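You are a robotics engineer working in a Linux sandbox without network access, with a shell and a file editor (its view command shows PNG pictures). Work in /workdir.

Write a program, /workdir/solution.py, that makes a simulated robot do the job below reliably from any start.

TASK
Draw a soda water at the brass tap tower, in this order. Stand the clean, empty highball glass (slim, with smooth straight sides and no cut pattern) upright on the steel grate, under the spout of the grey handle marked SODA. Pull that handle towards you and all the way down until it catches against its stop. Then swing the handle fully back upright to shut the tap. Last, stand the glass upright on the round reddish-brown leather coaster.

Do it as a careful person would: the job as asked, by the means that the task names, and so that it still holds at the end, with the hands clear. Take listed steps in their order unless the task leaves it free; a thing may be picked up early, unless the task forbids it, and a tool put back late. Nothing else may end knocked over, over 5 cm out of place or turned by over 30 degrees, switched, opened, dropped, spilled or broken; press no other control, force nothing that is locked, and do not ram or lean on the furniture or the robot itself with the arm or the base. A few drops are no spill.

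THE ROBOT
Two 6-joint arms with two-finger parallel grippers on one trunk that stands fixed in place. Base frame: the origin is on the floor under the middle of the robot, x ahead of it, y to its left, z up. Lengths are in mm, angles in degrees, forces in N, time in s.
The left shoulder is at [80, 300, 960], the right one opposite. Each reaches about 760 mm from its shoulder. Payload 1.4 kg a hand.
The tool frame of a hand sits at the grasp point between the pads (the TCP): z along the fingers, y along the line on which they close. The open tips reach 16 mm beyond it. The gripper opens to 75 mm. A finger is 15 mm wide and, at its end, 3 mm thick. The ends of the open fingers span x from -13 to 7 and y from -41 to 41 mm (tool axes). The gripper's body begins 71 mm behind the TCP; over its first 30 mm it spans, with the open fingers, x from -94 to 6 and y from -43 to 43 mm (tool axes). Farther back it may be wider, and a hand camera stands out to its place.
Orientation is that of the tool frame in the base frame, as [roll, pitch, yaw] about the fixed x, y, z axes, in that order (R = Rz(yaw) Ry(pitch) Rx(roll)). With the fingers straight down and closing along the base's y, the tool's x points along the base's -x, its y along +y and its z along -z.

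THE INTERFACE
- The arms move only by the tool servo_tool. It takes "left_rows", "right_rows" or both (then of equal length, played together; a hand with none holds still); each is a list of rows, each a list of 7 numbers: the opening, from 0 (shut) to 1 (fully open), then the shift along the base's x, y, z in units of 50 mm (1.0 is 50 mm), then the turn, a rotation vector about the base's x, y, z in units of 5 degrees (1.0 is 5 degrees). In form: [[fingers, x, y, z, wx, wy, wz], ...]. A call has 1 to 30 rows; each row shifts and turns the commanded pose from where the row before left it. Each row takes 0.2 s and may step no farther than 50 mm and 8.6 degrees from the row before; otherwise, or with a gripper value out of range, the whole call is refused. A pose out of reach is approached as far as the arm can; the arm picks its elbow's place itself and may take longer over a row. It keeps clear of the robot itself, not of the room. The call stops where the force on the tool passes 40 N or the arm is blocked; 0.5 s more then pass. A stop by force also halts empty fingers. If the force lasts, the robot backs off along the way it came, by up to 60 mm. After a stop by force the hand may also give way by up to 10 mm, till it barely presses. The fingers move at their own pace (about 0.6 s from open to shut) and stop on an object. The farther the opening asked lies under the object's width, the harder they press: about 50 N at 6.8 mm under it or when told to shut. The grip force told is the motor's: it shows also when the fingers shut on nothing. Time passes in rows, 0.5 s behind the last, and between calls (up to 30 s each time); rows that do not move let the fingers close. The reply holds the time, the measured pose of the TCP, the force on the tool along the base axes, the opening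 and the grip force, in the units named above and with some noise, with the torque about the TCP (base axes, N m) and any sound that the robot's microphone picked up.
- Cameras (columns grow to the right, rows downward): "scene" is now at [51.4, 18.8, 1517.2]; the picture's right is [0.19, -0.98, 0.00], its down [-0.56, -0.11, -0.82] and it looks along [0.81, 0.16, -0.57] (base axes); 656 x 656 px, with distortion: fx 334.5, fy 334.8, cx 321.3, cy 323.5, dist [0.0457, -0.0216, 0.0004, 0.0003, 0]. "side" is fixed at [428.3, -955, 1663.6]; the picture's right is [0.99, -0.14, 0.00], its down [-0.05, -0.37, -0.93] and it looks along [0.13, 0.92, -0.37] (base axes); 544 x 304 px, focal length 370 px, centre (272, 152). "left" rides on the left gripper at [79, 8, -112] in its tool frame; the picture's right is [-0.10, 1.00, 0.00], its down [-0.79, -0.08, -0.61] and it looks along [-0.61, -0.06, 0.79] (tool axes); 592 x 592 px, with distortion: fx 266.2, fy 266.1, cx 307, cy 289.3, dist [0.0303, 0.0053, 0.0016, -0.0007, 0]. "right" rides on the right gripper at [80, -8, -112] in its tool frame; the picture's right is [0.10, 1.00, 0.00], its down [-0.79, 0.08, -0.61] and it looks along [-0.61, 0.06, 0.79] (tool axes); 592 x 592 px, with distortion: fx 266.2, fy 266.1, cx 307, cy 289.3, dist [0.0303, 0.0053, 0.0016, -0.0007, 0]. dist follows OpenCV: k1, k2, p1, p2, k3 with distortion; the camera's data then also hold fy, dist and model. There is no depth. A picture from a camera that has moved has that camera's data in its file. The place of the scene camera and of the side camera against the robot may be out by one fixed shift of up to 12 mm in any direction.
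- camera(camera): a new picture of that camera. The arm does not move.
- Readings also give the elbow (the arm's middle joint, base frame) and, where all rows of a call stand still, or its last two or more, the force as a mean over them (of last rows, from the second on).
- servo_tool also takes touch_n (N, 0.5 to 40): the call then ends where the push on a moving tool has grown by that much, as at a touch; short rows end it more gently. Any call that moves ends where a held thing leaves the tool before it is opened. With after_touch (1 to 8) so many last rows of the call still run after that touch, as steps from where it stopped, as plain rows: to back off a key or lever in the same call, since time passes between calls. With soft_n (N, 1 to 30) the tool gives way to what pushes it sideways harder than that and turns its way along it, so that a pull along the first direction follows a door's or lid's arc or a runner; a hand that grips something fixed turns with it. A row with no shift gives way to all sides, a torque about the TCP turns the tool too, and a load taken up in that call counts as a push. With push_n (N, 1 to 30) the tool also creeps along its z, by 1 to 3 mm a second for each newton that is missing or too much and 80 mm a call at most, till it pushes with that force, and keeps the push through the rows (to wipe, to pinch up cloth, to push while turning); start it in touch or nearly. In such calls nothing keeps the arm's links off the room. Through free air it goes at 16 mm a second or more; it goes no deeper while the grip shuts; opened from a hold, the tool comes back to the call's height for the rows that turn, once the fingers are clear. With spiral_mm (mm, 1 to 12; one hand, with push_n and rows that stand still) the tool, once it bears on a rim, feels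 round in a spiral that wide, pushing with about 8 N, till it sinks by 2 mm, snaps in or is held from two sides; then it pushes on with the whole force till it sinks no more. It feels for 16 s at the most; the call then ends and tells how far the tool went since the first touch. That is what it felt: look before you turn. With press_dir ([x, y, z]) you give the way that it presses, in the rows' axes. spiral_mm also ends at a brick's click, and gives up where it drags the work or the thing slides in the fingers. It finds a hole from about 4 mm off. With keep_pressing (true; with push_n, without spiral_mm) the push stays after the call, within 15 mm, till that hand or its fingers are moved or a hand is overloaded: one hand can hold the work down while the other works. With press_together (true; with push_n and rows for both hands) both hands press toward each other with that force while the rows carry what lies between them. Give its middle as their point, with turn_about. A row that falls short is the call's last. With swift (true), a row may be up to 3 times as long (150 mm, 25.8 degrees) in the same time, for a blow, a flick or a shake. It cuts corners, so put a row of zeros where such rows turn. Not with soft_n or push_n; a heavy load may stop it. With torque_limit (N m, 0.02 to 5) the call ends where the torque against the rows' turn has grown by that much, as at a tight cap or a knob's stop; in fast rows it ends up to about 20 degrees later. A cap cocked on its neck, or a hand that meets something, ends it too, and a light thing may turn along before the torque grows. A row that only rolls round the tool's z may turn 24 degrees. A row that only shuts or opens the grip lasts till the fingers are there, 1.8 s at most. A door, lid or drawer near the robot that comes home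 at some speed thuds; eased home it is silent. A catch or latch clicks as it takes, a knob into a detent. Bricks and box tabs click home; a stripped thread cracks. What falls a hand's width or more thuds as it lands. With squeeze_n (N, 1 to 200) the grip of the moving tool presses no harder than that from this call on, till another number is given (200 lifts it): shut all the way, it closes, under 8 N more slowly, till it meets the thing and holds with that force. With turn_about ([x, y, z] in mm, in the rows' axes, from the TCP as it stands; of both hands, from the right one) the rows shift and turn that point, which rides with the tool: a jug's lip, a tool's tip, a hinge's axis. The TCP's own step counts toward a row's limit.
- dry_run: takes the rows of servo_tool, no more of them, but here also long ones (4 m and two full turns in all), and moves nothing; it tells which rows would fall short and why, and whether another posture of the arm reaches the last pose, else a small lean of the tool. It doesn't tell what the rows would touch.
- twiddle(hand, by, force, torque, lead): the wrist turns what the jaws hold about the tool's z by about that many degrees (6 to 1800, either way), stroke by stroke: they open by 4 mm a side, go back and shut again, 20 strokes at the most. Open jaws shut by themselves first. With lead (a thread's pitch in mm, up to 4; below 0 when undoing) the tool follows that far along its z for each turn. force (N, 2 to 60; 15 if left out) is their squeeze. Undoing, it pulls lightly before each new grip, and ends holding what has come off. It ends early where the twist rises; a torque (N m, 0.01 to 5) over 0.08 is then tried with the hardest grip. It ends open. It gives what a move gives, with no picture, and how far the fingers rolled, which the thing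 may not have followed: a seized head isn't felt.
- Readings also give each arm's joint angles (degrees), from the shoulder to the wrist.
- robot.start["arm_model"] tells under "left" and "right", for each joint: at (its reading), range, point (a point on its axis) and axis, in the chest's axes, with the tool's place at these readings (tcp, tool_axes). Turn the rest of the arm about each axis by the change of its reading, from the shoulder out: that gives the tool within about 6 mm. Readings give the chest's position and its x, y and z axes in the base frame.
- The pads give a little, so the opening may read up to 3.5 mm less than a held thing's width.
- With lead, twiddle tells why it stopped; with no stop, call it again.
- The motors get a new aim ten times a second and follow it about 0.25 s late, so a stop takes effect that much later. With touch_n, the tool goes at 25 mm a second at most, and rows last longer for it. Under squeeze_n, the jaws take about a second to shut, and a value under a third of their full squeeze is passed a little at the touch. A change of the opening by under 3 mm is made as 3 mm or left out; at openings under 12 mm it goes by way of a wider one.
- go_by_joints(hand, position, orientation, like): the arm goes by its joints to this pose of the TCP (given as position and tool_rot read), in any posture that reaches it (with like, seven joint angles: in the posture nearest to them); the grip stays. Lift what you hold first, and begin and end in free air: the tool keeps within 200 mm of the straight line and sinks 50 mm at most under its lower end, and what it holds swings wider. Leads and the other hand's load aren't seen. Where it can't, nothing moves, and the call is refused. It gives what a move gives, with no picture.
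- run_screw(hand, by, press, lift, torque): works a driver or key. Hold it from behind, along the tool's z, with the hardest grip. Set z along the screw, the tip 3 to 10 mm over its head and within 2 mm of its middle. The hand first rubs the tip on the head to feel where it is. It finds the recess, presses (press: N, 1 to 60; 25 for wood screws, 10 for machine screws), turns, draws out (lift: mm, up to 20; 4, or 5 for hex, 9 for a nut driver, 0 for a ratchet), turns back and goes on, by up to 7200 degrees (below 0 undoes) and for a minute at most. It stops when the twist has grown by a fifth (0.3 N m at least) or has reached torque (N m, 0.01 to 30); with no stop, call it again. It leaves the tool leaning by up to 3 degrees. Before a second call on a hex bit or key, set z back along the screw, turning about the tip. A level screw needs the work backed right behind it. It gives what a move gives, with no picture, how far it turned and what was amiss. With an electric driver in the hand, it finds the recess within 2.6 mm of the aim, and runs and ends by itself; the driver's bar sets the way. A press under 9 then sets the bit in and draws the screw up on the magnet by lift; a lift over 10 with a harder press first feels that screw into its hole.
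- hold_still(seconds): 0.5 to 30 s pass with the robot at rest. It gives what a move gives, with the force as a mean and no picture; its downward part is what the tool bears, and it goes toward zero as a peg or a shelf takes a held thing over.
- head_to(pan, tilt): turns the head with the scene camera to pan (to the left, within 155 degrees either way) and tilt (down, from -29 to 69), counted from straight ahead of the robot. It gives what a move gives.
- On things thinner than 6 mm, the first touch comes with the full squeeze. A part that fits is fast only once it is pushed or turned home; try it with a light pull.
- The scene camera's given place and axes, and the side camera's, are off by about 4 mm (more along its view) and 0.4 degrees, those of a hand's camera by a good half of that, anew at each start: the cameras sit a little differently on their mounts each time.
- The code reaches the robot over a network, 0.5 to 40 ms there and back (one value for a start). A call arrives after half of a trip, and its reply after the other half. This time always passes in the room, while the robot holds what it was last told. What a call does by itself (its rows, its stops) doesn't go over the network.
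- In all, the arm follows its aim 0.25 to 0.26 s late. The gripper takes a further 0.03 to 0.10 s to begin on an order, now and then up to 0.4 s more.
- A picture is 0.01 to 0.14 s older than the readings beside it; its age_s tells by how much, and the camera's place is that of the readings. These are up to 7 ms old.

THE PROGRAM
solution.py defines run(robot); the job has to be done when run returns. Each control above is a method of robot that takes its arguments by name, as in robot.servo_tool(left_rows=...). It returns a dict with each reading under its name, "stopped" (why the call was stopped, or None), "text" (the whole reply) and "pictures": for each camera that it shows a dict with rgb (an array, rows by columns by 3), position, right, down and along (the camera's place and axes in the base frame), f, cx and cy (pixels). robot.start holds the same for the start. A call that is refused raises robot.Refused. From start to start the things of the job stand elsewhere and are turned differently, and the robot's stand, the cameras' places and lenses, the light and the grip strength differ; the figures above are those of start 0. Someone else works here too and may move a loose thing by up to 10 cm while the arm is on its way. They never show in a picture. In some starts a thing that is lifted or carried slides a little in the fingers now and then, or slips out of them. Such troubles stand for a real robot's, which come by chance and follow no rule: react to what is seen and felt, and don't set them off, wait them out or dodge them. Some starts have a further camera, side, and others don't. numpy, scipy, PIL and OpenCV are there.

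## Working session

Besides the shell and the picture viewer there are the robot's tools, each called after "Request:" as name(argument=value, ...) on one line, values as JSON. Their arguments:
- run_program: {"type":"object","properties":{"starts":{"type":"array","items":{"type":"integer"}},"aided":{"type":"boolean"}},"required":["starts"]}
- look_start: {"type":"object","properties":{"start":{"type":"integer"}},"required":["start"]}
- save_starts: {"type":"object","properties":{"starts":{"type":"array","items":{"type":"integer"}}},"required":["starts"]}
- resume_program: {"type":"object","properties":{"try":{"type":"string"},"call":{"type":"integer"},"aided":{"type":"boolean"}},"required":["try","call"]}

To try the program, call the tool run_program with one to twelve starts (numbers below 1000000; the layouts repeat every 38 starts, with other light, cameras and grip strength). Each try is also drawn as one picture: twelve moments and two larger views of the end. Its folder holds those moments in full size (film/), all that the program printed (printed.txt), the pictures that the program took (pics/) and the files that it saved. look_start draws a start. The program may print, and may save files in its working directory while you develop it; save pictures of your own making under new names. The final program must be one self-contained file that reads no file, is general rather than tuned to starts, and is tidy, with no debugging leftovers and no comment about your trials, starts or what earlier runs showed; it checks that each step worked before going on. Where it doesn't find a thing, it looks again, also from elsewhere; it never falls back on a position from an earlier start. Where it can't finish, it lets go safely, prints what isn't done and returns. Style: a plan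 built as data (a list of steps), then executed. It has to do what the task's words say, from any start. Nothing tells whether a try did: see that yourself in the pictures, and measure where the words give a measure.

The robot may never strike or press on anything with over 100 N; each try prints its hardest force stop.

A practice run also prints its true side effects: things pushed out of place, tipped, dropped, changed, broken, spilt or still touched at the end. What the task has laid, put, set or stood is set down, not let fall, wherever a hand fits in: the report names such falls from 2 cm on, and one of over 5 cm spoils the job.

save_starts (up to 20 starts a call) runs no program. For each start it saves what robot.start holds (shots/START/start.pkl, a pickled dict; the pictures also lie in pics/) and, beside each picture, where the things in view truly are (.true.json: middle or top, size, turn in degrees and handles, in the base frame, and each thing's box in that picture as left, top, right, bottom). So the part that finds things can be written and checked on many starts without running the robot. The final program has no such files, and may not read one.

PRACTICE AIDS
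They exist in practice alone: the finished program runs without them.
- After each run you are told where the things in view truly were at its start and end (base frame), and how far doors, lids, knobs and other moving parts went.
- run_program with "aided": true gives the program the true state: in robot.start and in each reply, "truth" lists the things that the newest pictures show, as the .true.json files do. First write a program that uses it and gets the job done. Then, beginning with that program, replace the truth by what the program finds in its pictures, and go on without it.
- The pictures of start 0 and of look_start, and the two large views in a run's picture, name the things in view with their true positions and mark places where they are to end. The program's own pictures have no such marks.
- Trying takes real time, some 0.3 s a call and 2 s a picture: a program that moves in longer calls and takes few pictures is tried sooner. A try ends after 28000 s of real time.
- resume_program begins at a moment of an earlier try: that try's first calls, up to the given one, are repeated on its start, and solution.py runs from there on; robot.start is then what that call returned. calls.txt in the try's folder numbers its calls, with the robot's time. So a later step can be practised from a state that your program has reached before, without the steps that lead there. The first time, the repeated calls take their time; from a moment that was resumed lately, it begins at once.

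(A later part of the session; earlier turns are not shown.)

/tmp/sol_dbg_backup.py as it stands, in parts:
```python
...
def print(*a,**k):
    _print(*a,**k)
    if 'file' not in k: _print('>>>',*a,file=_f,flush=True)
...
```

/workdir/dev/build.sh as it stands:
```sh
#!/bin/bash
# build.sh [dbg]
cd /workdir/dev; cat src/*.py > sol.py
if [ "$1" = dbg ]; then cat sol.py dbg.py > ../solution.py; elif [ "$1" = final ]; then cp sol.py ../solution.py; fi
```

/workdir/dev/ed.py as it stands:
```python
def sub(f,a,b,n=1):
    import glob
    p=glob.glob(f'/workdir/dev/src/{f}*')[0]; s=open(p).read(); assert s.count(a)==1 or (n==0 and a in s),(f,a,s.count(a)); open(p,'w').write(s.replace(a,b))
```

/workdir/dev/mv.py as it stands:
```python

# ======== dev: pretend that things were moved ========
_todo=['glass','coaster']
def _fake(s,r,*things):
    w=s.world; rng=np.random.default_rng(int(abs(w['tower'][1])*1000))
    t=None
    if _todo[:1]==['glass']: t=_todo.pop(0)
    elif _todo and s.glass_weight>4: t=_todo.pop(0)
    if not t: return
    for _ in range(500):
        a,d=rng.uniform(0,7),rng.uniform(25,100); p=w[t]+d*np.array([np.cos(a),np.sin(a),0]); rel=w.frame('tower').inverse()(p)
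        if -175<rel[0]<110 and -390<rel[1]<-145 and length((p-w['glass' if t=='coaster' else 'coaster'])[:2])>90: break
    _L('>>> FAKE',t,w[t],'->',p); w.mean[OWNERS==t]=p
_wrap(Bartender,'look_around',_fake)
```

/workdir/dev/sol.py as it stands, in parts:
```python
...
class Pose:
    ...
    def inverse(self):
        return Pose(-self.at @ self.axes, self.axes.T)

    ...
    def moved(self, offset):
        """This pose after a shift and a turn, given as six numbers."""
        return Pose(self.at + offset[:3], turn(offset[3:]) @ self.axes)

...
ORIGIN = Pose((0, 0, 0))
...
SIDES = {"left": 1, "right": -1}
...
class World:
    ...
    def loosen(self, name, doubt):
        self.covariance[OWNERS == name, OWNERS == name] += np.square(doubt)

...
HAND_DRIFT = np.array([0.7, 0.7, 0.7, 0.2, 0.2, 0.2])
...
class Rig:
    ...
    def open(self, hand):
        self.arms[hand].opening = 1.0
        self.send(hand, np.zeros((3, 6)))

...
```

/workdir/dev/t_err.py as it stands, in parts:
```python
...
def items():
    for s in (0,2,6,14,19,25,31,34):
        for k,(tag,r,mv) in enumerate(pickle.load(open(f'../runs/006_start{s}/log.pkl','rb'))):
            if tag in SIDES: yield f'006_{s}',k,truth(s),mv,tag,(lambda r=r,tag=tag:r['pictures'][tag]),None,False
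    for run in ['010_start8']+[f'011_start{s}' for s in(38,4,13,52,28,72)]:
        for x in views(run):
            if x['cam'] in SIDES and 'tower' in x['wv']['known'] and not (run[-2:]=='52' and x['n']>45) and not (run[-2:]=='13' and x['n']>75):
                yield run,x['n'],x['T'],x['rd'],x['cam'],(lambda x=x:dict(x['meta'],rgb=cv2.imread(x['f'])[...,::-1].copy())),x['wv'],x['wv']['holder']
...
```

```bash
cd /workdir; cat > /tmp/tp.py <<'EOF'
import glob,re,sys,numpy as np
for d in sorted(glob.glob('runs/'+sys.argv[1])):
    try: T=open(d+'/log.txt').read()
    except: continue
    if '== open_tap' not in T: continue
    seg=T.split('== open_tap')[1].split(' relax at')[0]
    P=[(float(m[0]),float(m[2]),np.linalg.norm([float(x) for x in m[1].split()])) for m in re.findall(r'#\d+ ([\d.]+) . n\d+ .*F\[([^\]]*)\].* ang (-?[\d.]+)',seg)]
    no=len(re.findall(' ang ',seg.split('== shut_tap')[0]))
    print(d[5:],no,len(P)-no,' '.join(f'{t-P[0][0]:.1f}:{a:.0f}' for t,a,f in P),'F',round(max(p[2] for p in P)))
EOF
python /tmp/tp.py '0[12][045]*'
```

```text
010_start8 4 4 0.0:38 0.9:42 1.7:42 2.5:42 5.6:8 6.8:-2 7.5:-2 8.2:-2 F 18
014_start101 3 4 0.0:38 0.9:41 1.7:42 4.7:7 5.6:0 6.4:0 7.1:-0 F 20
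014_start102 4 4 0.0:38 1.0:42 1.7:42 2.4:42 5.3:11 6.4:-3 7.1:-3 8.0:-3 F 23
014_start103 4 4 0.0:39 0.9:42 1.6:42 2.4:42 5.5:9 6.6:-2 7.3:-2 8.0:-2 F 19
014_start104 4 3 0.0:39 0.8:42 1.5:43 2.2:43 5.2:11 6.3:1 7.0:1 F 26
014_start106 3 4 0.0:40 0.7:41 1.5:41 4.7:7 5.8:-2 6.6:-3 7.3:-3 F 21
014_start107 3 4 0.0:39 0.9:41 1.6:41 4.6:10 5.7:-2 6.4:-3 7.1:-4 F 19
014_start108 3 4 0.0:39 0.7:41 1.5:42 4.6:6 5.5:-2 6.2:-2 6.9:-3 F 22
014_start109 4 4 0.0:39 0.9:42 1.7:42 2.4:42 5.6:6 6.7:-2 7.5:-2 8.2:-3 F 21
014_start87 4 4 0.0:38 1.0:42 1.8:44 2.6:44 5.7:7 6.7:0 7.4:-0 8.2:-1 F 21
015_start105 4 3 0.0:39 0.9:42 1.7:42 2.4:42 5.7:10 7.0:-1 7.7:-1 F 23
015_start110 4 4 0.0:38 0.9:41 1.6:42 2.4:42 5.3:9 6.4:-2 7.3:-2 8.0:-2 F 22
015_start111 4 4 0.0:38 0.9:41 1.6:42 2.4:42 5.5:8 6.7:-1 7.4:-1 8.2:-1 F 23
015_start112 3 4 0.0:39 0.9:41 1.7:42 4.8:6 5.9:-2 6.7:-2 7.4:-3 F 22
015_start113 5 2 0.0:38 1.0:41 1.7:43 2.4:44 3.2:44 6.1:7 7.4:2 F 17
015_start114 4 4 0.0:39 0.8:42 1.7:42 2.4:42 5.6:7 6.7:0 7.5:-0 8.2:-0 F 24
015_start115 4 4 0.0:38 1.0:42 1.7:42 2.4:42 5.3:9 6.4:-2 7.2:-2 7.9:-2 F 20
015_start116 4 4 0.0:38 0.9:42 1.7:43 2.4:43 5.4:9 6.5:-2 7.3:-2 8.0:-3 F 22
015_start117 4 4 0.0:38 1.0:42 1.7:44 2.4:44 5.4:6 6.4:-0 7.1:-1 7.9:-1 F 23
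015_start118 3 4 0.0:40 0.9:41 1.8:42 5.0:6 5.9:-0 6.6:-2 7.4:-2 F 17
020_start119 4 3 0.0:38 1.0:41 1.8:42 2.6:42 5.6:10 6.7:-1 7.5:0 F 20
020_start120 4 4 0.0:38 1.0:41 1.7:43 2.4:43 5.6:6 6.5:-2 7.2:-2 8.0:-2 F 18
020_start121 4 4 0.0:38 0.9:41 1.7:41 2.4:42 5.2:11 6.3:-3 7.0:-3 7.8:-4 F 16
020_start122 3 4 0.0:38 0.9:41 1.6:42 4.8:4 5.7:-1 6.5:-1 7.2:-2 F 17
020_start123 4 4 0.0:40 0.7:42 1.5:43 2.3:43 5.5:5 6.4:-0 7.3:-1 8.0:-1 F 18
020_start124 4 4 0.0:39 0.7:43 1.4:43 2.2:43 5.3:7 6.4:-0 7.2:-0 7.9:-1 F 26
020_start125 4 4 0.0:39 0.8:42 1.5:42 2.3:42 5.3:8 6.4:-2 7.2:-2 7.9:-2 F 21
020_start126 4 4 0.0:39 0.9:42 1.6:42 2.4:42 5.5:10 6.7:-1 7.4:-1 8.2:-2 F 23
```

```bash
cd /workdir; cat > /tmp/fm.py <<'EOF'
import glob,re,sys,numpy as np
num=lambda s:np.array([float(x) for x in s.replace(',',' ').split()])
o=[]
for d in sorted(glob.glob('runs/'+sys.argv[1])):
    try: T=open(d+'/log.txt').read()
    except: continue
    if 'stands on the coaster' not in T or '|G' not in T: continue
    g=num(re.findall(r'FIND glass [\d.]+ \[([^\]]*)\]',T)[-1])[:2]
    c=[num(b)[:2] for a,b in re.findall(r'(?:FIND) coaster ([\d.]+) \[([^\]]*)\]',T) if float(a)>.19][-1]
    G=num(re.findall(r'\|G \[([^\]]*)\]',T)[-1]); C=num(re.findall(r'\|C \[([^\]]*)\]',T)[-1])
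    o.append(f"{d.split('start')[1]}:{np.linalg.norm(g-c):.0f}/{np.linalg.norm(G-C):.0f}")
print(' '.join(o))
EOF
python /tmp/fm.py '0[12][03458]*'
cat > /tmp/un.py <<'EOF'
import ast,collections,re
s=open('/workdir/dev/sol.py').read(); t=ast.parse(s)
names=set()
for n in ast.walk(t):
    if isinstance(n,(ast.FunctionDef,ast.ClassDef)): names.add(n.name)
    if isinstance(n,ast.Name) and isinstance(n.ctx,ast.Store): names.add(n.id)
    if isinstance(n,ast.Attribute) and isinstance(n.ctx,ast.Store): names.add(n.attr)
    if isinstance(n,ast.arg): names.add(n.arg)
print([n for n in names if len(re.findall(r'\b'+n+r'\b',s))<2])
print(max(map(len,s.split('\n'))),len(s.split('\n')))
for f in ast.walk(t):
    if isinstance(f,ast.FunctionDef):
        st={n.id for n in ast.walk(f) if isinstance(n,ast.Name) and isinstance(n.ctx,ast.Store)}|{a.arg for a in f.args.args}
        ld={n.id for n in ast.walk(f) if isinstance(n,ast.Name) and isinstance(n.ctx,ast.Load)}
        if st-ld-{'_'}: print(f.name,st-ld-{'_'})
EOF
python /tmp/un.py
```

```text
8:5/4 100:4/5 101:2/1 47:2/2 49:1/3 73:5/4 87:11/17 101:4/2 102:3/3 103:2/4 104:3/1 106:4/4 107:4/7 108:6/6 109:2/1 87:1/2 105:2/1 110:1/4 111:5/3 112:2/4 113:2/5 114:5/3 115:4/2 117:3/3 118:7/8 116:2/4 119:5/5 120:3/6 121:3/3 122:3/9 123:0/4 124:3/5 125:4/6 126:13/15
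['__matmul__', '__call__', '__getitem__']
113 1348
```

```bash
cd /workdir/dev; cat > /tmp/e.py <<'EOF'
import sys; sys.path.insert(0,'/workdir/dev')
from ed import sub
sub('5','''FIRST_DOUBT = {
    "tower"''','''ARM_DOUBT = {
    "root": (5, 5, 5, 0.6, 0.6, 0.3),  # error of the arm's seat on the trunk
    "joints": (0.6, 0.7, 0.7, 2.5, 2.5, 2.5),  # errors of the joints' readings
    "tool": (1, 1, 1, 0.3, 0.3, 0.3),  # what is left of the tool's error, in its own frame
    "mount": (2, 2, 2),  # error of the camera's seat on the hand
}
FIRST_DOUBT = {
    "tower"''')
sub('5','''}
for _hand in SIDES:
    FIRST_DOUBT.update({
        _hand + " root": (5, 5, 5, 0.6, 0.6, 0.3),  # error of the arm's seat on the trunk
        _hand + " joints": (0.6, 0.7, 0.7, 2.5, 2.5, 2.5),  # errors of the joints' readings
        _hand: (1, 1, 1, 0.3, 0.3, 0.3),  # what is left of the tool's error, in its own frame
        _hand + " mount": (2, 2, 2),  # error of the camera's seat on the hand
    })
''','''    **{f"{hand} {part}": doubt for hand in SIDES for part, doubt in ARM_DOUBT.items()},
}
''')
sub('5','self.loosen(hand, np.sqrt(travel / 40) * np.array([1.5, 1.5, 1.5, 0.35, 0.35, 0.35]))','self.loosen(hand + " tool", np.sqrt(travel / 40) * TRAVEL_DRIFT)')
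sub('5','FEWEST_POINTS = 12','TRAVEL_DRIFT = np.array([1.5, 1.5, 1.5, 0.35, 0.35, 0.35])  # doubt gained while a joint turns 40 degrees\nFEWEST_POINTS = 12')
sub('5','''    def tool_at(self, hand, joints):''','''    def tool_error(self, hand):
        return ORIGIN.moved(self[hand + " tool"])

    def tool_at(self, hand, joints):''')
sub('5','@ ORIGIN.moved(self[hand])\n','@ self.tool_error(hand)\n')
sub('5','@ ORIGIN.moved(self[hand]).inverse()','@ self.tool_error(hand).inverse()')
sub('7','self.world.loosen(name, HAND_DRIFT)','self.world.loosen(name + " tool", HAND_DRIFT)')
sub('7','HAND_DRIFT = np.array([0.7, 0.7, 0.7, 0.2, 0.2, 0.2])','HAND_DRIFT = np.array([0.7, 0.7, 0.7, 0.2, 0.2, 0.2])  # doubt gained between two pictures')
sub('8','PLACE_TOLERANCE = {"grate": 10.0, "coaster": 13.0}','PLACE_TOLERANCE = 10.0')
sub('8','PLACE_TOLERANCE[place]','PLACE_TOLERANCE')
sub('8','OVER_RIM = 35.0','OVER_RIM = 35.0  # the height above the rim at which fingers pass clear of it')
EOF
python /tmp/e.py && ./build.sh dbg; grep -n 'self\[hand\]\|world\[hand\]\|self\[view.name\]\|self\[thing\]' sol.py; python /tmp/un.py
```

```text
588:        return Pose(self[thing])
646:            pose = view.pose.moved(self[view.name])
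['__call__', '__getitem__', '__matmul__']
113 1352
```

```bash
cd /workdir/dev; ./build.sh final; cd ..; python -c "import ast;ast.parse(open('solution.py').read())"; grep -n "truth\|open(\|pickle" solution.py; md5sum solution.py
```

```text
1008:    def open(self, hand):
1207:        self.open(hand)
1226:                self.open(hand)
1302:            self.open(hand)
5a39de18455098be4f1628cc3ec327bf  solution.py
```

Request:
run_program(starts=[1001,1002,1003,1004,1005,1006,1007,1008,1009,1010,1011,1012], aided=false)

```text
start 1001: the program ran to its end; ended at 205 s after 154 calls; force stops 0; side effects: none; picture: runs/021_start1001/film.png
truly, at the start (base frame, mm): highball glass middle [633.0, 1.0, 1023.0], turned -7.0 degrees; soda tap stand top [560.0, 170.0, 962.0], turned -90.0 degrees; soda tap middle [630.0, 170.0, 1324.0], turned to 0.0 degrees (shut 0.0, open 40.0); coaster middle [737.0, -22.0, 952.0], turned 53.0 degrees; glass washer power switch middle [395.0, -500.0, 854.0], turned to 36.0 degrees (shut 0.0, open 36.0); napkin bundle middle [568.0, -587.0, 1040.0], turned 70.0 degrees; soda bottle middle [220.0, 620.0, 900.0], turned 90.0 degrees; water glass middle [600.0, -599.0, 1003.0], turned 90.0 degrees; rinser star middle [510.0, 630.0, 975.0], slid to -0.0 (shut 0.0, open 8.0); whisky bottle middle [540.0, -754.0, 1077.0], turned 78.0 degrees; tonic tap middle [630.0, 300.0, 1324.0], turned to 0.0 degrees (shut 0.0, open 40.0); glass washer wash key middle [404.0, -830.0, 855.0], slid to -0.0 (shut 0.0, open 3.0)
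truly, at the end (base frame, mm): highball glass middle [733.0, -24.0, 1026.0], turned -49.0 degrees; soda tap stand top [560.0, 170.0, 962.0], turned -90.0 degrees; soda tap middle [630.0, 170.0, 1324.0], turned to 0.0 degrees (shut 0.0, open 40.0); coaster middle [737.0, -22.0, 952.0], turned 53.0 degrees; tonic tap middle [630.0, 300.0, 1324.0], turned to 0.0 degrees (shut 0.0, open 40.0); pale ale tap middle [630.0, 430.0, 1324.0], turned to 0.0 degrees (shut 0.0, open 40.0); glass washer power switch middle [395.0, -500.0, 854.0], turned to 36.0 degrees (shut 0.0, open 36.0); napkin bundle middle [568.0, -587.0, 1040.0], turned 70.0 degrees; soda bottle middle [220.0, 620.0, 900.0], turned 90.0 degrees; used shot glass middle [684.0, -344.0, 980.0], turned 127.0 degrees
truly, parts that move: soda tap turns from 0 (shut) to 40 (open) degrees: 0 at the start, 0 to 40 on the way, 0 at the end; glass washer power switch turns from 0 (shut) to 36 (open) degrees: 36 at the start, 36 to 36 on the way, 36 at the end; rinser star slides from 0 (shut) to 8 (open) mm: -0 at the start, -0 to -0 on the way, -0 at the end; tonic tap turns from 0 (shut) to 40 (open) degrees: 0 at the start, 0 to 0 on the way, 0 at the end; glass washer wash key slides from 0 (shut) to 3 (open) mm: -0 at the start, -0 to -0 on the way, -0 at the end; pale ale tap turns from 0 (shut) to 40 (open) degrees: 0 at the start, 0 to 0 on the way, 0 at the end
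The soda water stands on the coaster.

start 1002: the program ran to its end; ended at 226 s after 167 calls; force stops 0; side effects: none; picture: runs/021_start1002/film.png
truly, at the start (base frame, mm): highball glass middle [510.0, -86.0, 1023.0], turned 107.0 degrees; soda tap stand top [560.0, 170.0, 962.0], turned -90.0 degrees; soda tap middle [630.0, 170.0, 1324.0], turned to 0.0 degrees (shut 0.0, open 40.0); coaster middle [770.0, -61.0, 952.0], turned -127.0 degrees; glass washer power switch middle [395.0, -500.0, 854.0], turned to 36.0 degrees (shut 0.0, open 36.0); napkin bundle middle [568.0, -587.0, 1040.0], turned 70.0 degrees; soda bottle middle [220.0, 620.0, 900.0], turned 90.0 degrees; rinser star middle [510.0, 630.0, 975.0], slid to -0.0 (shut 0.0, open 8.0); water glass middle [600.0, -599.0, 1003.0], turned 90.0 degrees; whisky bottle middle [540.0, -754.0, 1077.0], turned 78.0 degrees; tonic tap middle [630.0, 300.0, 1324.0], turned to 0.0 degrees (shut 0.0, open 40.0); glass washer wash key middle [404.0, -830.0, 855.0], slid to -0.0 (shut 0.0, open 3.0); pale ale tap middle [630.0, 430.0, 1324.0], turned to 0.0 degrees (shut 0.0, open 40.0)
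truly, at the end (base frame, mm): highball glass middle [776.0, -72.0, 1026.0], turned 90.0 degrees; soda tap stand top [560.0, 170.0, 962.0], turned -90.0 degrees; soda tap middle [630.0, 170.0, 1324.0], turned to -0.0 degrees (shut 0.0, open 40.0); coaster middle [770.0, -61.0, 952.0], turned -127.0 degrees; tonic tap middle [630.0, 300.0, 1324.0], turned to 0.0 degrees (shut 0.0, open 40.0); pale ale tap middle [630.0, 430.0, 1324.0], turned to 0.0 degrees (shut 0.0, open 40.0); glass washer power switch middle [395.0, -500.0, 854.0], turned to 36.0 degrees (shut 0.0, open 36.0); napkin bundle middle [568.0, -587.0, 1040.0], turned 70.0 degrees; rinser star middle [510.0, 630.0, 975.0], slid to -0.0 (shut 0.0, open 8.0); soda bottle middle [220.0, 620.0, 900.0], turned 90.0 degrees; used shot glass middle [684.0, -344.0, 980.0], turned 127.0 degrees
truly, parts that move: soda tap turns from 0 (shut) to 40 (open) degrees: 0 at the start, 0 to 40 on the way, -0 at the end; glass washer power switch turns from 0 (shut) to 36 (open) degrees: 36 at the start, 36 to 36 on the way, 36 at the end; rinser star slides from 0 (shut) to 8 (open) mm: -0 at the start, -0 to -0 on the way, -0 at the end; tonic tap turns from 0 (shut) to 40 (open) degrees: 0 at the start, 0 to 0 on the way, 0 at the end; glass washer wash key slides from 0 (shut) to 3 (open) mm: -0 at the start, -0 to -0 on the way, -0 at the end; pale ale tap turns from 0 (shut) to 40 (open) degrees: 0 at the start, 0 to 0 on the way, 0 at the end
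Stopped: no way to carry the glass to the coaster. Not done: stand the glass on the coaster.

start 1003: the program ran to its end; ended at 214 s after 163 calls; force stops 0; side effects: none; picture: runs/021_start1003/film.png
truly, at the start (base frame, mm): highball glass middle [522.0, -49.0, 1023.0], turned 166.0 degrees; soda tap stand top [560.0, 170.0, 962.0], turned -90.0 degrees; soda tap middle [630.0, 170.0, 1324.0], turned to 0.0 degrees (shut 0.0, open 40.0); coaster middle [638.0, -190.0, 952.0], turned -66.0 degrees; glass washer power switch middle [395.0, -500.0, 854.0], turned to 36.0 degrees (shut 0.0, open 36.0); napkin bundle middle [568.0, -587.0, 1040.0], turned 70.0 degrees; soda bottle middle [220.0, 620.0, 900.0], turned 90.0 degrees; water glass middle [600.0, -599.0, 1003.0], turned 90.0 degrees; rinser star middle [510.0, 630.0, 975.0], slid to -0.0 (shut 0.0, open 8.0); whisky bottle middle [540.0, -754.0, 1077.0], turned 78.0 degrees; tonic tap middle [630.0, 300.0, 1324.0], turned to 0.0 degrees (shut 0.0, open 40.0); glass washer wash key middle [404.0, -830.0, 855.0], slid to -0.0 (shut 0.0, open 3.0)
truly, at the end (base frame, mm): highball glass middle [642.0, -185.0, 1026.0], turned 157.0 degrees; soda tap stand top [560.0, 170.0, 962.0], turned -90.0 degrees; soda tap middle [630.0, 170.0, 1324.0], turned to -0.0 degrees (shut 0.0, open 40.0); coaster middle [638.0, -190.0, 952.0], turned -66.0 degrees; tonic tap middle [630.0, 300.0, 1324.0], turned to 0.0 degrees (shut 0.0, open 40.0); pale ale tap middle [630.0, 430.0, 1324.0], turned to 0.0 degrees (shut 0.0, open 40.0); glass washer power switch middle [395.0, -500.0, 854.0], turned to 36.0 degrees (shut 0.0, open 36.0); napkin bundle middle [568.0, -587.0, 1040.0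], turned 70.0 degrees; used shot glass middle [684.0, -344.0, 980.0], turned 127.0 degrees; rinser star middle [510.0, 630.0, 975.0], slid to -0.0 (shut 0.0, open 8.0); soda bottle middle [220.0, 620.0, 900.0], turned 90.0 degrees; used rocks glass middle [696.0, -411.0, 994.0], turned 114.0 degrees
truly, parts that move: soda tap turns from 0 (shut) to 40 (open) degrees: 0 at the start, 0 to 40 on the way, -0 at the end; glass washer power switch turns from 0 (shut) to 36 (open) degrees: 36 at the start, 36 to 36 on the way, 36 at the end; rinser star slides from 0 (shut) to 8 (open) mm: -0 at the start, -0 to -0 on the way, -0 at the end; tonic tap turns from 0 (shut) to 40 (open) degrees: 0 at the start, 0 to 0 on the way, 0 at the end; glass washer wash key slides from 0 (shut) to 3 (open) mm: -0 at the start, -0 to -0 on the way, -0 at the end; pale ale tap turns from 0 (shut) to 40 (open) degrees: 0 at the start, 0 to 0 on the way, 0 at the end
The soda water stands on the coaster.

start 1004: the program ran to its end; ended at 216 s after 162 calls; force stops 0; side effects: none; picture: runs/021_start1004/film.png
truly, at the start (base frame, mm): highball glass middle [615.0, -98.0, 1023.0], turned -167.0 degrees; soda tap stand top [560.0, 120.0, 962.0], turned -90.0 degrees; soda tap middle [630.0, 120.0, 1324.0], turned to 0.0 degrees (shut 0.0, open 40.0); coaster middle [509.0, -195.0, 952.0], turned -111.0 degrees; glass washer power switch middle [395.0, -550.0, 854.0], turned to 36.0 degrees (shut 0.0, open 36.0); soda bottle middle [220.0, 570.0, 900.0], turned 90.0 degrees; rinser star middle [510.0, 580.0, 975.0], slid to -0.0 (shut 0.0, open 8.0); napkin bundle middle [568.0, -637.0, 1040.0], turned 70.0 degrees; water glass middle [600.0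, -649.0, 1003.0], turned 90.0 degrees; tonic tap middle [630.0, 250.0, 1324.0], turned to 0.0 degrees (shut 0.0, open 40.0); pale ale tap middle [630.0, 380.0, 1324.0], turned to 0.0 degrees (shut 0.0, open 40.0)
truly, at the end (base frame, mm): highball glass middle [515.0, -192.0, 1026.0], turned -170.0 degrees; soda tap stand top [560.0, 120.0, 962.0], turned -90.0 degrees; soda tap middle [630.0, 120.0, 1324.0], turned to -0.0 degrees (shut 0.0, open 40.0); coaster middle [509.0, -195.0, 952.0], turned -111.0 degrees; tonic tap middle [630.0, 250.0, 1324.0], turned to 0.0 degrees (shut 0.0, open 40.0); pale ale tap middle [630.0, 380.0, 1324.0], turned to 0.0 degrees (shut 0.0, open 40.0); rinser star middle [510.0, 580.0, 975.0], slid to -0.0 (shut 0.0, open 8.0); soda bottle middle [220.0, 570.0, 900.0], turned 90.0 degrees; used shot glass middle [684.0, -394.0, 980.0], turned 127.0 degrees; napkin bundle middle [568.0, -637.0, 1040.0], turned 70.0 degrees
truly, parts that move: soda tap turns from 0 (shut) to 40 (open) degrees: 0 at the start, 0 to 40 on the way, -0 at the end; glass washer power switch turns from 0 (shut) to 36 (open) degrees: 36 at the start, 36 to 36 on the way, 36 at the end; rinser star slides from 0 (shut) to 8 (open) mm: -0 at the start, -0 to -0 on the way, -0 at the end; tonic tap turns from 0 (shut) to 40 (open) degrees: 0 at the start, 0 to 0 on the way, 0 at the end; pale ale tap turns from 0 (shut) to 40 (open) degrees: 0 at the start, 0 to 0 on the way, 0 at the end
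The soda water stands on the coaster.

start 1005: the program ran to its end; ended at 195 s after 143 calls; force stops 0; side effects: none; picture: runs/021_start1005/film.png
truly, at the start (base frame, mm): highball glass middle [442.0, -51.0, 1023.0], turned 138.0 degrees; soda tap stand top [510.0, 120.0, 962.0], turned -90.0 degrees; soda tap middle [580.0, 120.0, 1324.0], turned to 0.0 degrees (shut 0.0, open 40.0); coaster middle [640.0, -18.0, 952.0], turned 71.0 degrees; glass washer power switch middle [345.0, -550.0, 854.0], turned to 36.0 degrees (shut 0.0, open 36.0); rinser star middle [460.0, 580.0, 975.0], slid to -0.0 (shut 0.0, open 8.0); napkin bundle middle [518.0, -637.0, 1040.0], turned 70.0 degrees; soda bottle middle [170.0, 570.0, 900.0], turned 90.0 degrees; water glass middle [550.0, -649.0, 1003.0], turned 90.0 degrees; tonic tap middle [580.0, 250.0, 1324.0], turned to 0.0 degrees (shut 0.0, open 40.0); pale ale tap middle [580.0, 380.0, 1324.0], turned to 0.0 degrees (shut 0.0, open 40.0); used shot glass middle [634.0, -394.0, 980.0], turned 127.0 degrees; used rocks glass middle [646.0, -461.0, 994.0], turned 114.0 degrees; whisky bottle middle [490.0, -804.0, 1077.0], turned 78.0 degrees
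truly, at the end (base frame, mm): highball glass middle [641.0, -19.0, 1026.0], turned 139.0 degrees; soda tap stand top [510.0, 120.0, 962.0], turned -90.0 degrees; soda tap middle [580.0, 120.0, 1324.0], turned to 0.0 degrees (shut 0.0, open 40.0); coaster middle [640.0, -18.0, 952.0], turned 71.0 degrees; tonic tap middle [580.0, 250.0, 1324.0], turned to 0.0 degrees (shut 0.0, open 40.0); pale ale tap middle [580.0, 380.0, 1324.0], turned to 0.0 degrees (shut 0.0, open 40.0); rinser star middle [460.0, 580.0, 975.0], slid to -0.0 (shut 0.0, open 8.0); used shot glass middle [634.0, -394.0, 980.0], turned 127.0 degrees; napkin bundle middle [518.0, -637.0, 1040.0], turned 70.0 degrees; soda bottle middle [170.0, 570.0, 900.0], turned 90.0 degrees; used rocks glass middle [646.0, -461.0, 994.0], turned 114.0 degrees
truly, parts that move: soda tap turns from 0 (shut) to 40 (open) degrees: 0 at the start, 0 to 40 on the way, 0 at the end; glass washer power switch turns from 0 (shut) to 36 (open) degrees: 36 at the start, 36 to 36 on the way, 36 at the end; rinser star slides from 0 (shut) to 8 (open) mm: -0 at the start, -0 to -0 on the way, -0 at the end; tonic tap turns from 0 (shut) to 40 (open) degrees: 0 at the start, 0 to 0 on the way, 0 at the end; pale ale tap turns from 0 (shut) to 40 (open) degrees: 0 at the start, 0 to 0 on the way, 0 at the end
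The soda water stands on the coaster.

start 1006: the program ran to its end; ended at 204 s after 154 calls; force stops 0; side effects: none; picture: runs/021_start1006/film.png
truly, at the start (base frame, mm): highball glass middle [478.0, 144.0, 1023.0], turned -62.0 degrees; soda tap stand top [560.0, 270.0, 962.0], turned -90.0 degrees; soda tap middle [630.0, 270.0, 1324.0], turned to 0.0 degrees (shut 0.0, open 40.0); coaster middle [593.0, -36.0, 952.0], turned 21.0 degrees; glass washer power switch middle [395.0, -400.0, 854.0], turned to 36.0 degrees (shut 0.0, open 36.0); napkin bundle middle [568.0, -487.0, 1040.0], turned 70.0 degrees; whisky bottle middle [540.0, -654.0, 1077.0], turned 78.0 degrees; glass washer wash key middle [404.0, -730.0, 855.0], slid to -0.0 (shut 0.0, open 3.0); water glass middle [600.0, -499.0, 1003.0], turned 90.0 degrees; bottle cap middle [540.0, -654.0, 1197.0], turned 78.0 degrees; glass washer drain key middle [404.0, -810.0, 855.0], slid to -0.0 (shut 0.0, open 3.0); whisky bottle middle [547.0, -755.0, 1076.0], turned 80.0 degrees; tonic tap middle [630.0, 400.0, 1324.0], turned to 0.0 degrees (shut 0.0, open 40.0)
truly, at the end (base frame, mm): highball glass middle [591.0, -38.0, 1026.0], turned -72.0 degrees; soda tap stand top [560.0, 270.0, 962.0], turned -90.0 degrees; soda tap middle [630.0, 270.0, 1324.0], turned to 0.0 degrees (shut 0.0, open 40.0); coaster middle [593.0, -36.0, 952.0], turned 22.0 degrees; napkin bundle middle [568.0, -487.0, 1040.0], turned 70.0 degrees; glass washer power switch middle [395.0, -400.0, 854.0], turned to 36.0 degrees (shut 0.0, open 36.0); tonic tap middle [630.0, 400.0, 1324.0], turned to 0.0 degrees (shut 0.0, open 40.0); water glass middle [600.0, -499.0, 1003.0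], turned 90.0 degrees; pale ale tap middle [630.0, 530.0, 1324.0], turned to 0.0 degrees (shut 0.0, open 40.0); bottle cap middle [540.0, -654.0, 1197.0], turned 78.0 degrees; used shot glass middle [684.0, -244.0, 980.0], turned 127.0 degrees; used rocks glass middle [696.0, -311.0, 994.0], turned 114.0 degrees
truly, parts that move: soda tap turns from 0 (shut) to 40 (open) degrees: 0 at the start, 0 to 40 on the way, 0 at the end; glass washer power switch turns from 0 (shut) to 36 (open) degrees: 36 at the start, 36 to 36 on the way, 36 at the end; glass washer wash key slides from 0 (shut) to 3 (open) mm: -0 at the start, -0 to -0 on the way, -0 at the end; glass washer drain key slides from 0 (shut) to 3 (open) mm: -0 at the start, -0 to -0 on the way, -0 at the end; tonic tap turns from 0 (shut) to 40 (open) degrees: 0 at the start, 0 to 0 on the way, 0 at the end; pale ale tap turns from 0 (shut) to 40 (open) degrees: 0 at the start, 0 to 0 on the way, 0 at the end
The soda water stands on the coaster.

start 1007: the program ran to its end; ended at 203 s after 150 calls; force stops 0; side effects: none; picture: runs/021_start1007/film.png
truly, at the start (base frame, mm): highball glass middle [437.0, -41.0, 1023.0], turned 26.0 degrees; soda tap stand top [510.0, 120.0, 962.0], turned -90.0 degrees; soda tap middle [580.0, 120.0, 1324.0], turned to 0.0 degrees (shut 0.0, open 40.0); coaster middle [683.0, -77.0, 952.0], turned -74.0 degrees; glass washer power switch middle [345.0, -550.0, 854.0], turned to 36.0 degrees (shut 0.0, open 36.0); rinser star middle [460.0, 580.0, 975.0], slid to -0.0 (shut 0.0, open 8.0); napkin bundle middle [518.0, -637.0, 1040.0], turned 70.0 degrees; soda bottle middle [170.0, 570.0, 900.0], turned 90.0 degrees; water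 glass middle [550.0, -649.0, 1003.0], turned 90.0 degrees; tonic tap middle [580.0, 250.0, 1324.0], turned to 0.0 degrees (shut 0.0, open 40.0); pale ale tap middle [580.0, 380.0, 1324.0], turned to 0.0 degrees (shut 0.0, open 40.0); used shot glass middle [634.0, -394.0, 980.0], turned 127.0 degrees; used rocks glass middle [646.0, -461.0, 994.0], turned 114.0 degrees; whisky bottle middle [490.0, -804.0, 1077.0], turned 78.0 degrees
truly, at the end (base frame, mm): highball glass middle [683.0, -77.0, 1026.0], turned 23.0 degrees; soda tap stand top [510.0, 120.0, 962.0], turned -90.0 degrees; soda tap middle [580.0, 120.0, 1324.0], turned to -0.0 degrees (shut 0.0, open 40.0); coaster middle [683.0, -77.0, 952.0], turned -74.0 degrees; tonic tap middle [580.0, 250.0, 1324.0], turned to 0.0 degrees (shut 0.0, open 40.0); pale ale tap middle [580.0, 380.0, 1324.0], turned to 0.0 degrees (shut 0.0, open 40.0); rinser star middle [460.0, 580.0, 975.0], slid to -0.0 (shut 0.0, open 8.0); used shot glass middle [634.0, -394.0, 980.0], turned 127.0 degrees; napkin bundle middle [518.0, -637.0, 1040.0], turned 70.0 degrees; soda bottle middle [170.0, 570.0, 900.0], turned 90.0 degrees; used rocks glass middle [646.0, -461.0, 994.0], turned 114.0 degrees
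truly, parts that move: soda tap turns from 0 (shut) to 40 (open) degrees: 0 at the start, 0 to 40 on the way, -0 at the end; glass washer power switch turns from 0 (shut) to 36 (open) degrees: 36 at the start, 36 to 36 on the way, 36 at the end; rinser star slides from 0 (shut) to 8 (open) mm: -0 at the start, -0 to -0 on the way, -0 at the end; tonic tap turns from 0 (shut) to 40 (open) degrees: 0 at the start, 0 to 0 on the way, 0 at the end; pale ale tap turns from 0 (shut) to 40 (open) degrees: 0 at the start, 0 to 0 on the way, 0 at the end
The soda water stands on the coaster.

start 1008: the program ran to its end; ended at 209 s after 158 calls; force stops 0; side effects: none; picture: runs/021_start1008/film.png
truly, at the start (base frame, mm): highball glass middle [436.0, -115.0, 1023.0], turned -116.0 degrees; soda tap stand top [510.0, 120.0, 962.0], turned -90.0 degrees; soda tap middle [580.0, 120.0, 1324.0], turned to 0.0 degrees (shut 0.0, open 40.0); coaster middle [712.0, -148.0, 952.0], turned 162.0 degrees; glass washer power switch middle [345.0, -550.0, 854.0], turned to 36.0 degrees (shut 0.0, open 36.0); rinser star middle [460.0, 580.0, 975.0], slid to -0.0 (shut 0.0, open 8.0); napkin bundle middle [518.0, -637.0, 1040.0], turned 70.0 degrees; soda bottle middle [170.0, 570.0, 900.0], turned 90.0 degrees; water glass middle [550.0, -649.0, 1003.0], turned 90.0 degrees; tonic tap middle [580.0, 250.0, 1324.0], turned to 0.0 degrees (shut 0.0, open 40.0); pale ale tap middle [580.0, 380.0, 1324.0], turned to 0.0 degrees (shut 0.0, open 40.0); used shot glass middle [634.0, -394.0, 980.0], turned 127.0 degrees; used rocks glass middle [646.0, -461.0, 994.0], turned 114.0 degrees; whisky bottle middle [490.0, -804.0, 1077.0], turned 78.0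 degrees
truly, at the end (base frame, mm): highball glass middle [708.0, -146.0, 1026.0], turned -120.0 degrees; soda tap stand top [510.0, 120.0, 962.0], turned -90.0 degrees; soda tap middle [580.0, 120.0, 1324.0], turned to -0.0 degrees (shut 0.0, open 40.0); coaster middle [712.0, -148.0, 952.0], turned 162.0 degrees; tonic tap middle [580.0, 250.0, 1324.0], turned to 0.0 degrees (shut 0.0, open 40.0); pale ale tap middle [580.0, 380.0, 1324.0], turned to 0.0 degrees (shut 0.0, open 40.0); rinser star middle [460.0, 580.0, 975.0], slid to -0.0 (shut 0.0, open 8.0); used shot glass middle [634.0, -394.0, 980.0], turned 127.0 degrees; glass washer power switch middle [345.0, -550.0, 854.0], turned to 36.0 degrees (shut 0.0, open 36.0); napkin bundle middle [518.0, -637.0, 1040.0], turned 70.0 degrees; used rocks glass middle [646.0, -461.0, 994.0], turned 114.0 degrees; soda bottle middle [170.0, 570.0, 900.0], turned 90.0 degrees
truly, parts that move: soda tap turns from 0 (shut) to 40 (open) degrees: 0 at the start, 0 to 40 on the way, -0 at the end; glass washer power switch turns from 0 (shut) to 36 (open) degrees: 36 at the start, 36 to 36 on the way, 36 at the end; rinser star slides from 0 (shut) to 8 (open) mm: -0 at the start, -0 to -0 on the way, -0 at the end; tonic tap turns from 0 (shut) to 40 (open) degrees: 0 at the start, 0 to 0 on the way, 0 at the end; pale ale tap turns from 0 (shut) to 40 (open) degrees: 0 at the start, 0 to 0 on the way, 0 at the end
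The soda water stands on the coaster.

start 1009: the program ran to its end; ended at 310 s after 224 calls; force stops 0; side effects: none; picture: runs/021_start1009/film.png
truly, at the start (base frame, mm): highball glass middle [426.0, -123.0, 1023.0], turned -69.0 degrees; soda tap stand top [510.0, 120.0, 962.0], turned -90.0 degrees; soda tap middle [580.0, 120.0, 1324.0], turned to 0.0 degrees (shut 0.0, open 40.0); coaster middle [664.0, -133.0, 952.0], turned 179.0 degrees; glass washer power switch middle [345.0, -550.0, 854.0], turned to 36.0 degrees (shut 0.0, open 36.0); rinser star middle [460.0, 580.0, 975.0], slid to -0.0 (shut 0.0, open 8.0); napkin bundle middle [518.0, -637.0, 1040.0], turned 70.0 degrees; soda bottle middle [170.0, 570.0, 900.0], turned 90.0 degrees; water glass middle [550.0, -649.0, 1003.0], turned 90.0 degrees; tonic tap middle [580.0, 250.0, 1324.0], turned to 0.0 degrees (shut 0.0, open 40.0); pale ale tap middle [580.0, 380.0, 1324.0], turned to 0.0 degrees (shut 0.0, open 40.0); used shot glass middle [634.0, -394.0, 980.0], turned 127.0 degrees; used rocks glass middle [646.0, -461.0, 994.0], turned 114.0 degrees; whisky bottle middle [490.0, -804.0, 1077.0], turned 78.0 degrees
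truly, at the end (base frame, mm): highball glass middle [664.0, -134.0, 1026.0], turned -66.0 degrees; soda tap stand top [510.0, 120.0, 962.0], turned -90.0 degrees; soda tap middle [580.0, 120.0, 1324.0], turned to -0.0 degrees (shut 0.0, open 40.0); coaster middle [664.0, -133.0, 952.0], turned 179.0 degrees; tonic tap middle [580.0, 250.0, 1324.0], turned to 0.0 degrees (shut 0.0, open 40.0); pale ale tap middle [580.0, 380.0, 1324.0], turned to 0.0 degrees (shut 0.0, open 40.0); rinser star middle [460.0, 580.0, 975.0], slid to -0.0 (shut 0.0, open 8.0); used shot glass middle [634.0, -394.0, 980.0], turned 127.0 degrees; napkin bundle middle [518.0, -637.0, 1040.0], turned 70.0 degrees; glass washer power switch middle [345.0, -550.0, 854.0], turned to 36.0 degrees (shut 0.0, open 36.0); soda bottle middle [170.0, 570.0, 900.0], turned 90.0 degrees; used rocks glass middle [646.0, -461.0, 994.0], turned 114.0 degrees
truly, parts that move: soda tap turns from 0 (shut) to 40 (open) degrees: 0 at the start, 0 to 40 on the way, -0 at the end; glass washer power switch turns from 0 (shut) to 36 (open) degrees: 36 at the start, 36 to 36 on the way, 36 at the end; rinser star slides from 0 (shut) to 8 (open) mm: -0 at the start, -0 to -0 on the way, -0 at the end; tonic tap turns from 0 (shut) to 40 (open) degrees: 0 at the start, 0 to 0 on the way, 0 at the end; pale ale tap turns from 0 (shut) to 40 (open) degrees: 0 at the start, 0 to 0 on the way, 0 at the end
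Trying again: the glass has slid in the fingers.
Trying again: the glass has slid in the fingers.
The soda water stands on the coaster.

start 1010: the program ran to its end; ended at 214 s after 163 calls; force stops 0; side effects: none; picture: runs/021_start1010/film.png
truly, at the start (base frame, mm): highball glass middle [516.0, 34.0, 1023.0], turned 105.0 degrees; soda tap stand top [560.0, 270.0, 962.0], turned -90.0 degrees; soda tap middle [630.0, 270.0, 1324.0], turned to 0.0 degrees (shut 0.0, open 40.0); coaster middle [646.0, -47.0, 952.0], turned -92.0 degrees; glass washer power switch middle [395.0, -400.0, 854.0], turned to 36.0 degrees (shut 0.0, open 36.0); napkin bundle middle [568.0, -487.0, 1040.0], turned 70.0 degrees; whisky bottle middle [540.0, -654.0, 1077.0], turned 78.0 degrees; glass washer wash key middle [404.0, -730.0, 855.0], slid to -0.0 (shut 0.0, open 3.0); water glass middle [600.0, -499.0, 1003.0], turned 90.0 degrees; bottle cap middle [540.0, -654.0, 1197.0], turned 78.0 degrees; tab marker middle [445.0, -798.0, 970.0], turned 90.0 degrees; glass washer drain key middle [404.0, -810.0, 855.0], slid to -0.0 (shut 0.0, open 3.0); whisky bottle middle [547.0, -755.0, 1076.0], turned 80.0 degrees; tonic tap middle [630.0, 400.0, 1324.0], turned to 0.0 degrees (shut 0.0, open 40.0)
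truly, at the end (base frame, mm): highball glass middle [648.0, -50.0, 1026.0], turned 106.0 degrees; soda tap stand top [560.0, 270.0, 962.0], turned -90.0 degrees; soda tap middle [630.0, 270.0, 1324.0], turned to 0.0 degrees (shut 0.0, open 40.0); coaster middle [646.0, -47.0, 952.0], turned -92.0 degrees; napkin bundle middle [568.0, -487.0, 1040.0], turned 70.0 degrees; glass washer power switch middle [395.0, -400.0, 854.0], turned to 36.0 degrees (shut 0.0, open 36.0); tonic tap middle [630.0, 400.0, 1324.0], turned to 0.0 degrees (shut 0.0, open 40.0); water glass middle [600.0, -499.0, 1003.0], turned 90.0 degrees; bottle cap middle [540.0, -654.0, 1197.0], turned 78.0 degrees; pale ale tap middle [630.0, 530.0, 1324.0], turned to 0.0 degrees (shut 0.0, open 40.0); used shot glass middle [684.0, -244.0, 980.0], turned 127.0 degrees; used rocks glass middle [696.0, -311.0, 994.0], turned 114.0 degrees; whisky bottle middle [540.0, -654.0, 1077.0], turned 78.0 degrees
truly, parts that move: soda tap turns from 0 (shut) to 40 (open) degrees: 0 at the start, 0 to 40 on the way, 0 at the end; glass washer power switch turns from 0 (shut) to 36 (open) degrees: 36 at the start, 36 to 36 on the way, 36 at the end; glass washer wash key slides from 0 (shut) to 3 (open) mm: -0 at the start, -0 to -0 on the way, -0 at the end; glass washer drain key slides from 0 (shut) to 3 (open) mm: -0 at the start, -0 to -0 on the way, -0 at the end; tonic tap turns from 0 (shut) to 40 (open) degrees: 0 at the start, 0 to 0 on the way, 0 at the end; pale ale tap turns from 0 (shut) to 40 (open) degrees: 0 at the start, 0 to 0 on the way, 0 at the end
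The soda water stands on the coaster.

start 1011: the program ran to its end; ended at 210 s after 156 calls; force stops 0; side effects: none; picture: runs/021_start1011/film.png
truly, at the start (base frame, mm): highball glass middle [636.0, -21.0, 1023.0], turned -145.0 degrees; soda tap stand top [510.0, 120.0, 962.0], turned -90.0 degrees; soda tap middle [580.0, 120.0, 1324.0], turned to 0.0 degrees (shut 0.0, open 40.0); coaster middle [532.0, -215.0, 952.0], turned 83.0 degrees; glass washer power switch middle [345.0, -550.0, 854.0], turned to 36.0 degrees (shut 0.0, open 36.0); rinser star middle [460.0, 580.0, 975.0], slid to -0.0 (shut 0.0, open 8.0); napkin bundle middle [518.0, -637.0, 1040.0], turned 70.0 degrees; soda bottle middle [170.0, 570.0, 900.0], turned 90.0 degrees; water glass middle [550.0, -649.0, 1003.0], turned 90.0 degrees; tonic tap middle [580.0, 250.0, 1324.0], turned to 0.0 degrees (shut 0.0, open 40.0); used shot glass middle [634.0, -394.0, 980.0], turned 127.0 degrees; pale ale tap middle [580.0, 380.0, 1324.0], turned to 0.0 degrees (shut 0.0, open 40.0); used rocks glass middle [646.0, -461.0, 994.0], turned 114.0 degrees; whisky bottle middle [490.0, -804.0, 1077.0], turned 78.0 degrees
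truly, at the end (base frame, mm): highball glass middle [538.0, -212.0, 1026.0], turned -163.0 degrees; soda tap stand top [510.0, 120.0, 962.0], turned -90.0 degrees; soda tap middle [580.0, 120.0, 1324.0], turned to -0.0 degrees (shut 0.0, open 40.0); coaster middle [532.0, -215.0, 952.0], turned 83.0 degrees; tonic tap middle [580.0, 250.0, 1324.0], turned to 0.0 degrees (shut 0.0, open 40.0); pale ale tap middle [580.0, 380.0, 1324.0], turned to 0.0 degrees (shut 0.0, open 40.0); used shot glass middle [634.0, -394.0, 980.0], turned 127.0 degrees; glass washer power switch middle [345.0, -550.0, 854.0], turned to 36.0 degrees (shut 0.0, open 36.0); napkin bundle middle [518.0, -637.0, 1040.0], turned 70.0 degrees; used rocks glass middle [646.0, -461.0, 994.0], turned 114.0 degrees; soda bottle middle [170.0, 570.0, 900.0], turned 90.0 degrees
truly, parts that move: soda tap turns from 0 (shut) to 40 (open) degrees: 0 at the start, 0 to 40 on the way, -0 at the end; glass washer power switch turns from 0 (shut) to 36 (open) degrees: 36 at the start, 36 to 36 on the way, 36 at the end; rinser star slides from 0 (shut) to 8 (open) mm: -0 at the start, -0 to -0 on the way, -0 at the end; tonic tap turns from 0 (shut) to 40 (open) degrees: 0 at the start, 0 to 0 on the way, 0 at the end; pale ale tap turns from 0 (shut) to 40 (open) degrees: 0 at the start, 0 to 0 on the way, 0 at the end
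The soda water stands on the coaster.

start 1012: the program ran to its end; ended at 210 s after 160 calls; force stops 0; side effects: none; picture: runs/021_start1012/film.png
truly, at the start (base frame, mm): highball glass middle [456.0, 40.0, 1023.0], turned 13.0 degrees; soda tap stand top [560.0, 170.0, 962.0], turned -90.0 degrees; soda tap middle [630.0, 170.0, 1324.0], turned to 0.0 degrees (shut 0.0, open 40.0); coaster middle [666.0, -182.0, 952.0], turned -166.0 degrees; glass washer power switch middle [395.0, -500.0, 854.0], turned to 36.0 degrees (shut 0.0, open 36.0); napkin bundle middle [568.0, -587.0, 1040.0], turned 70.0 degrees; soda bottle middle [220.0, 620.0, 900.0], turned 90.0 degrees; water glass middle [600.0, -599.0, 1003.0], turned 90.0 degrees; rinser star middle [510.0, 630.0, 975.0], slid to -0.0 (shut 0.0, open 8.0); whisky bottle middle [540.0, -754.0, 1077.0], turned 78.0 degrees; tonic tap middle [630.0, 300.0, 1324.0], turned to 0.0 degrees (shut 0.0, open 40.0); glass washer wash key middle [404.0, -830.0, 855.0], slid to -0.0 (shut 0.0, open 3.0)
truly, at the end (base frame, mm): highball glass middle [671.0, -180.0, 1026.0], turned -1.0 degrees; soda tap stand top [560.0, 170.0, 962.0], turned -90.0 degrees; soda tap middle [630.0, 170.0, 1324.0], turned to 0.0 degrees (shut 0.0, open 40.0); coaster middle [666.0, -182.0, 952.0], turned -166.0 degrees; tonic tap middle [630.0, 300.0, 1324.0], turned to 0.0 degrees (shut 0.0, open 40.0); glass washer power switch middle [395.0, -500.0, 854.0], turned to 36.0 degrees (shut 0.0, open 36.0); pale ale tap middle [630.0, 430.0, 1324.0], turned to 0.0 degrees (shut 0.0, open 40.0); napkin bundle middle [568.0, -587.0, 1040.0], turned 70.0 degrees; used shot glass middle [684.0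, -344.0, 980.0], turned 127.0 degrees; rinser star middle [510.0, 630.0, 975.0], slid to -0.0 (shut 0.0, open 8.0); soda bottle middle [220.0, 620.0, 900.0], turned 90.0 degrees; used rocks glass middle [696.0, -411.0, 994.0], turned 114.0 degrees; water glass middle [600.0, -599.0, 1003.0], turned 90.0 degrees
truly, parts that move: soda tap turns from 0 (shut) to 40 (open) degrees: 0 at the start, 0 to 40 on the way, 0 at the end; glass washer power switch turns from 0 (shut) to 36 (open) degrees: 36 at the start, 36 to 36 on the way, 36 at the end; rinser star slides from 0 (shut) to 8 (open) mm: -0 at the start, -0 to -0 on the way, -0 at the end; tonic tap turns from 0 (shut) to 40 (open) degrees: 0 at the start, 0 to 0 on the way, 0 at the end; glass washer wash key slides from 0 (shut) to 3 (open) mm: -0 at the start, -0 to -0 on the way, -0 at the end; pale ale tap turns from 0 (shut) to 40 (open) degrees: 0 at the start, 0 to 0 on the way, 0 at the end
The soda water stands on the coaster.
```

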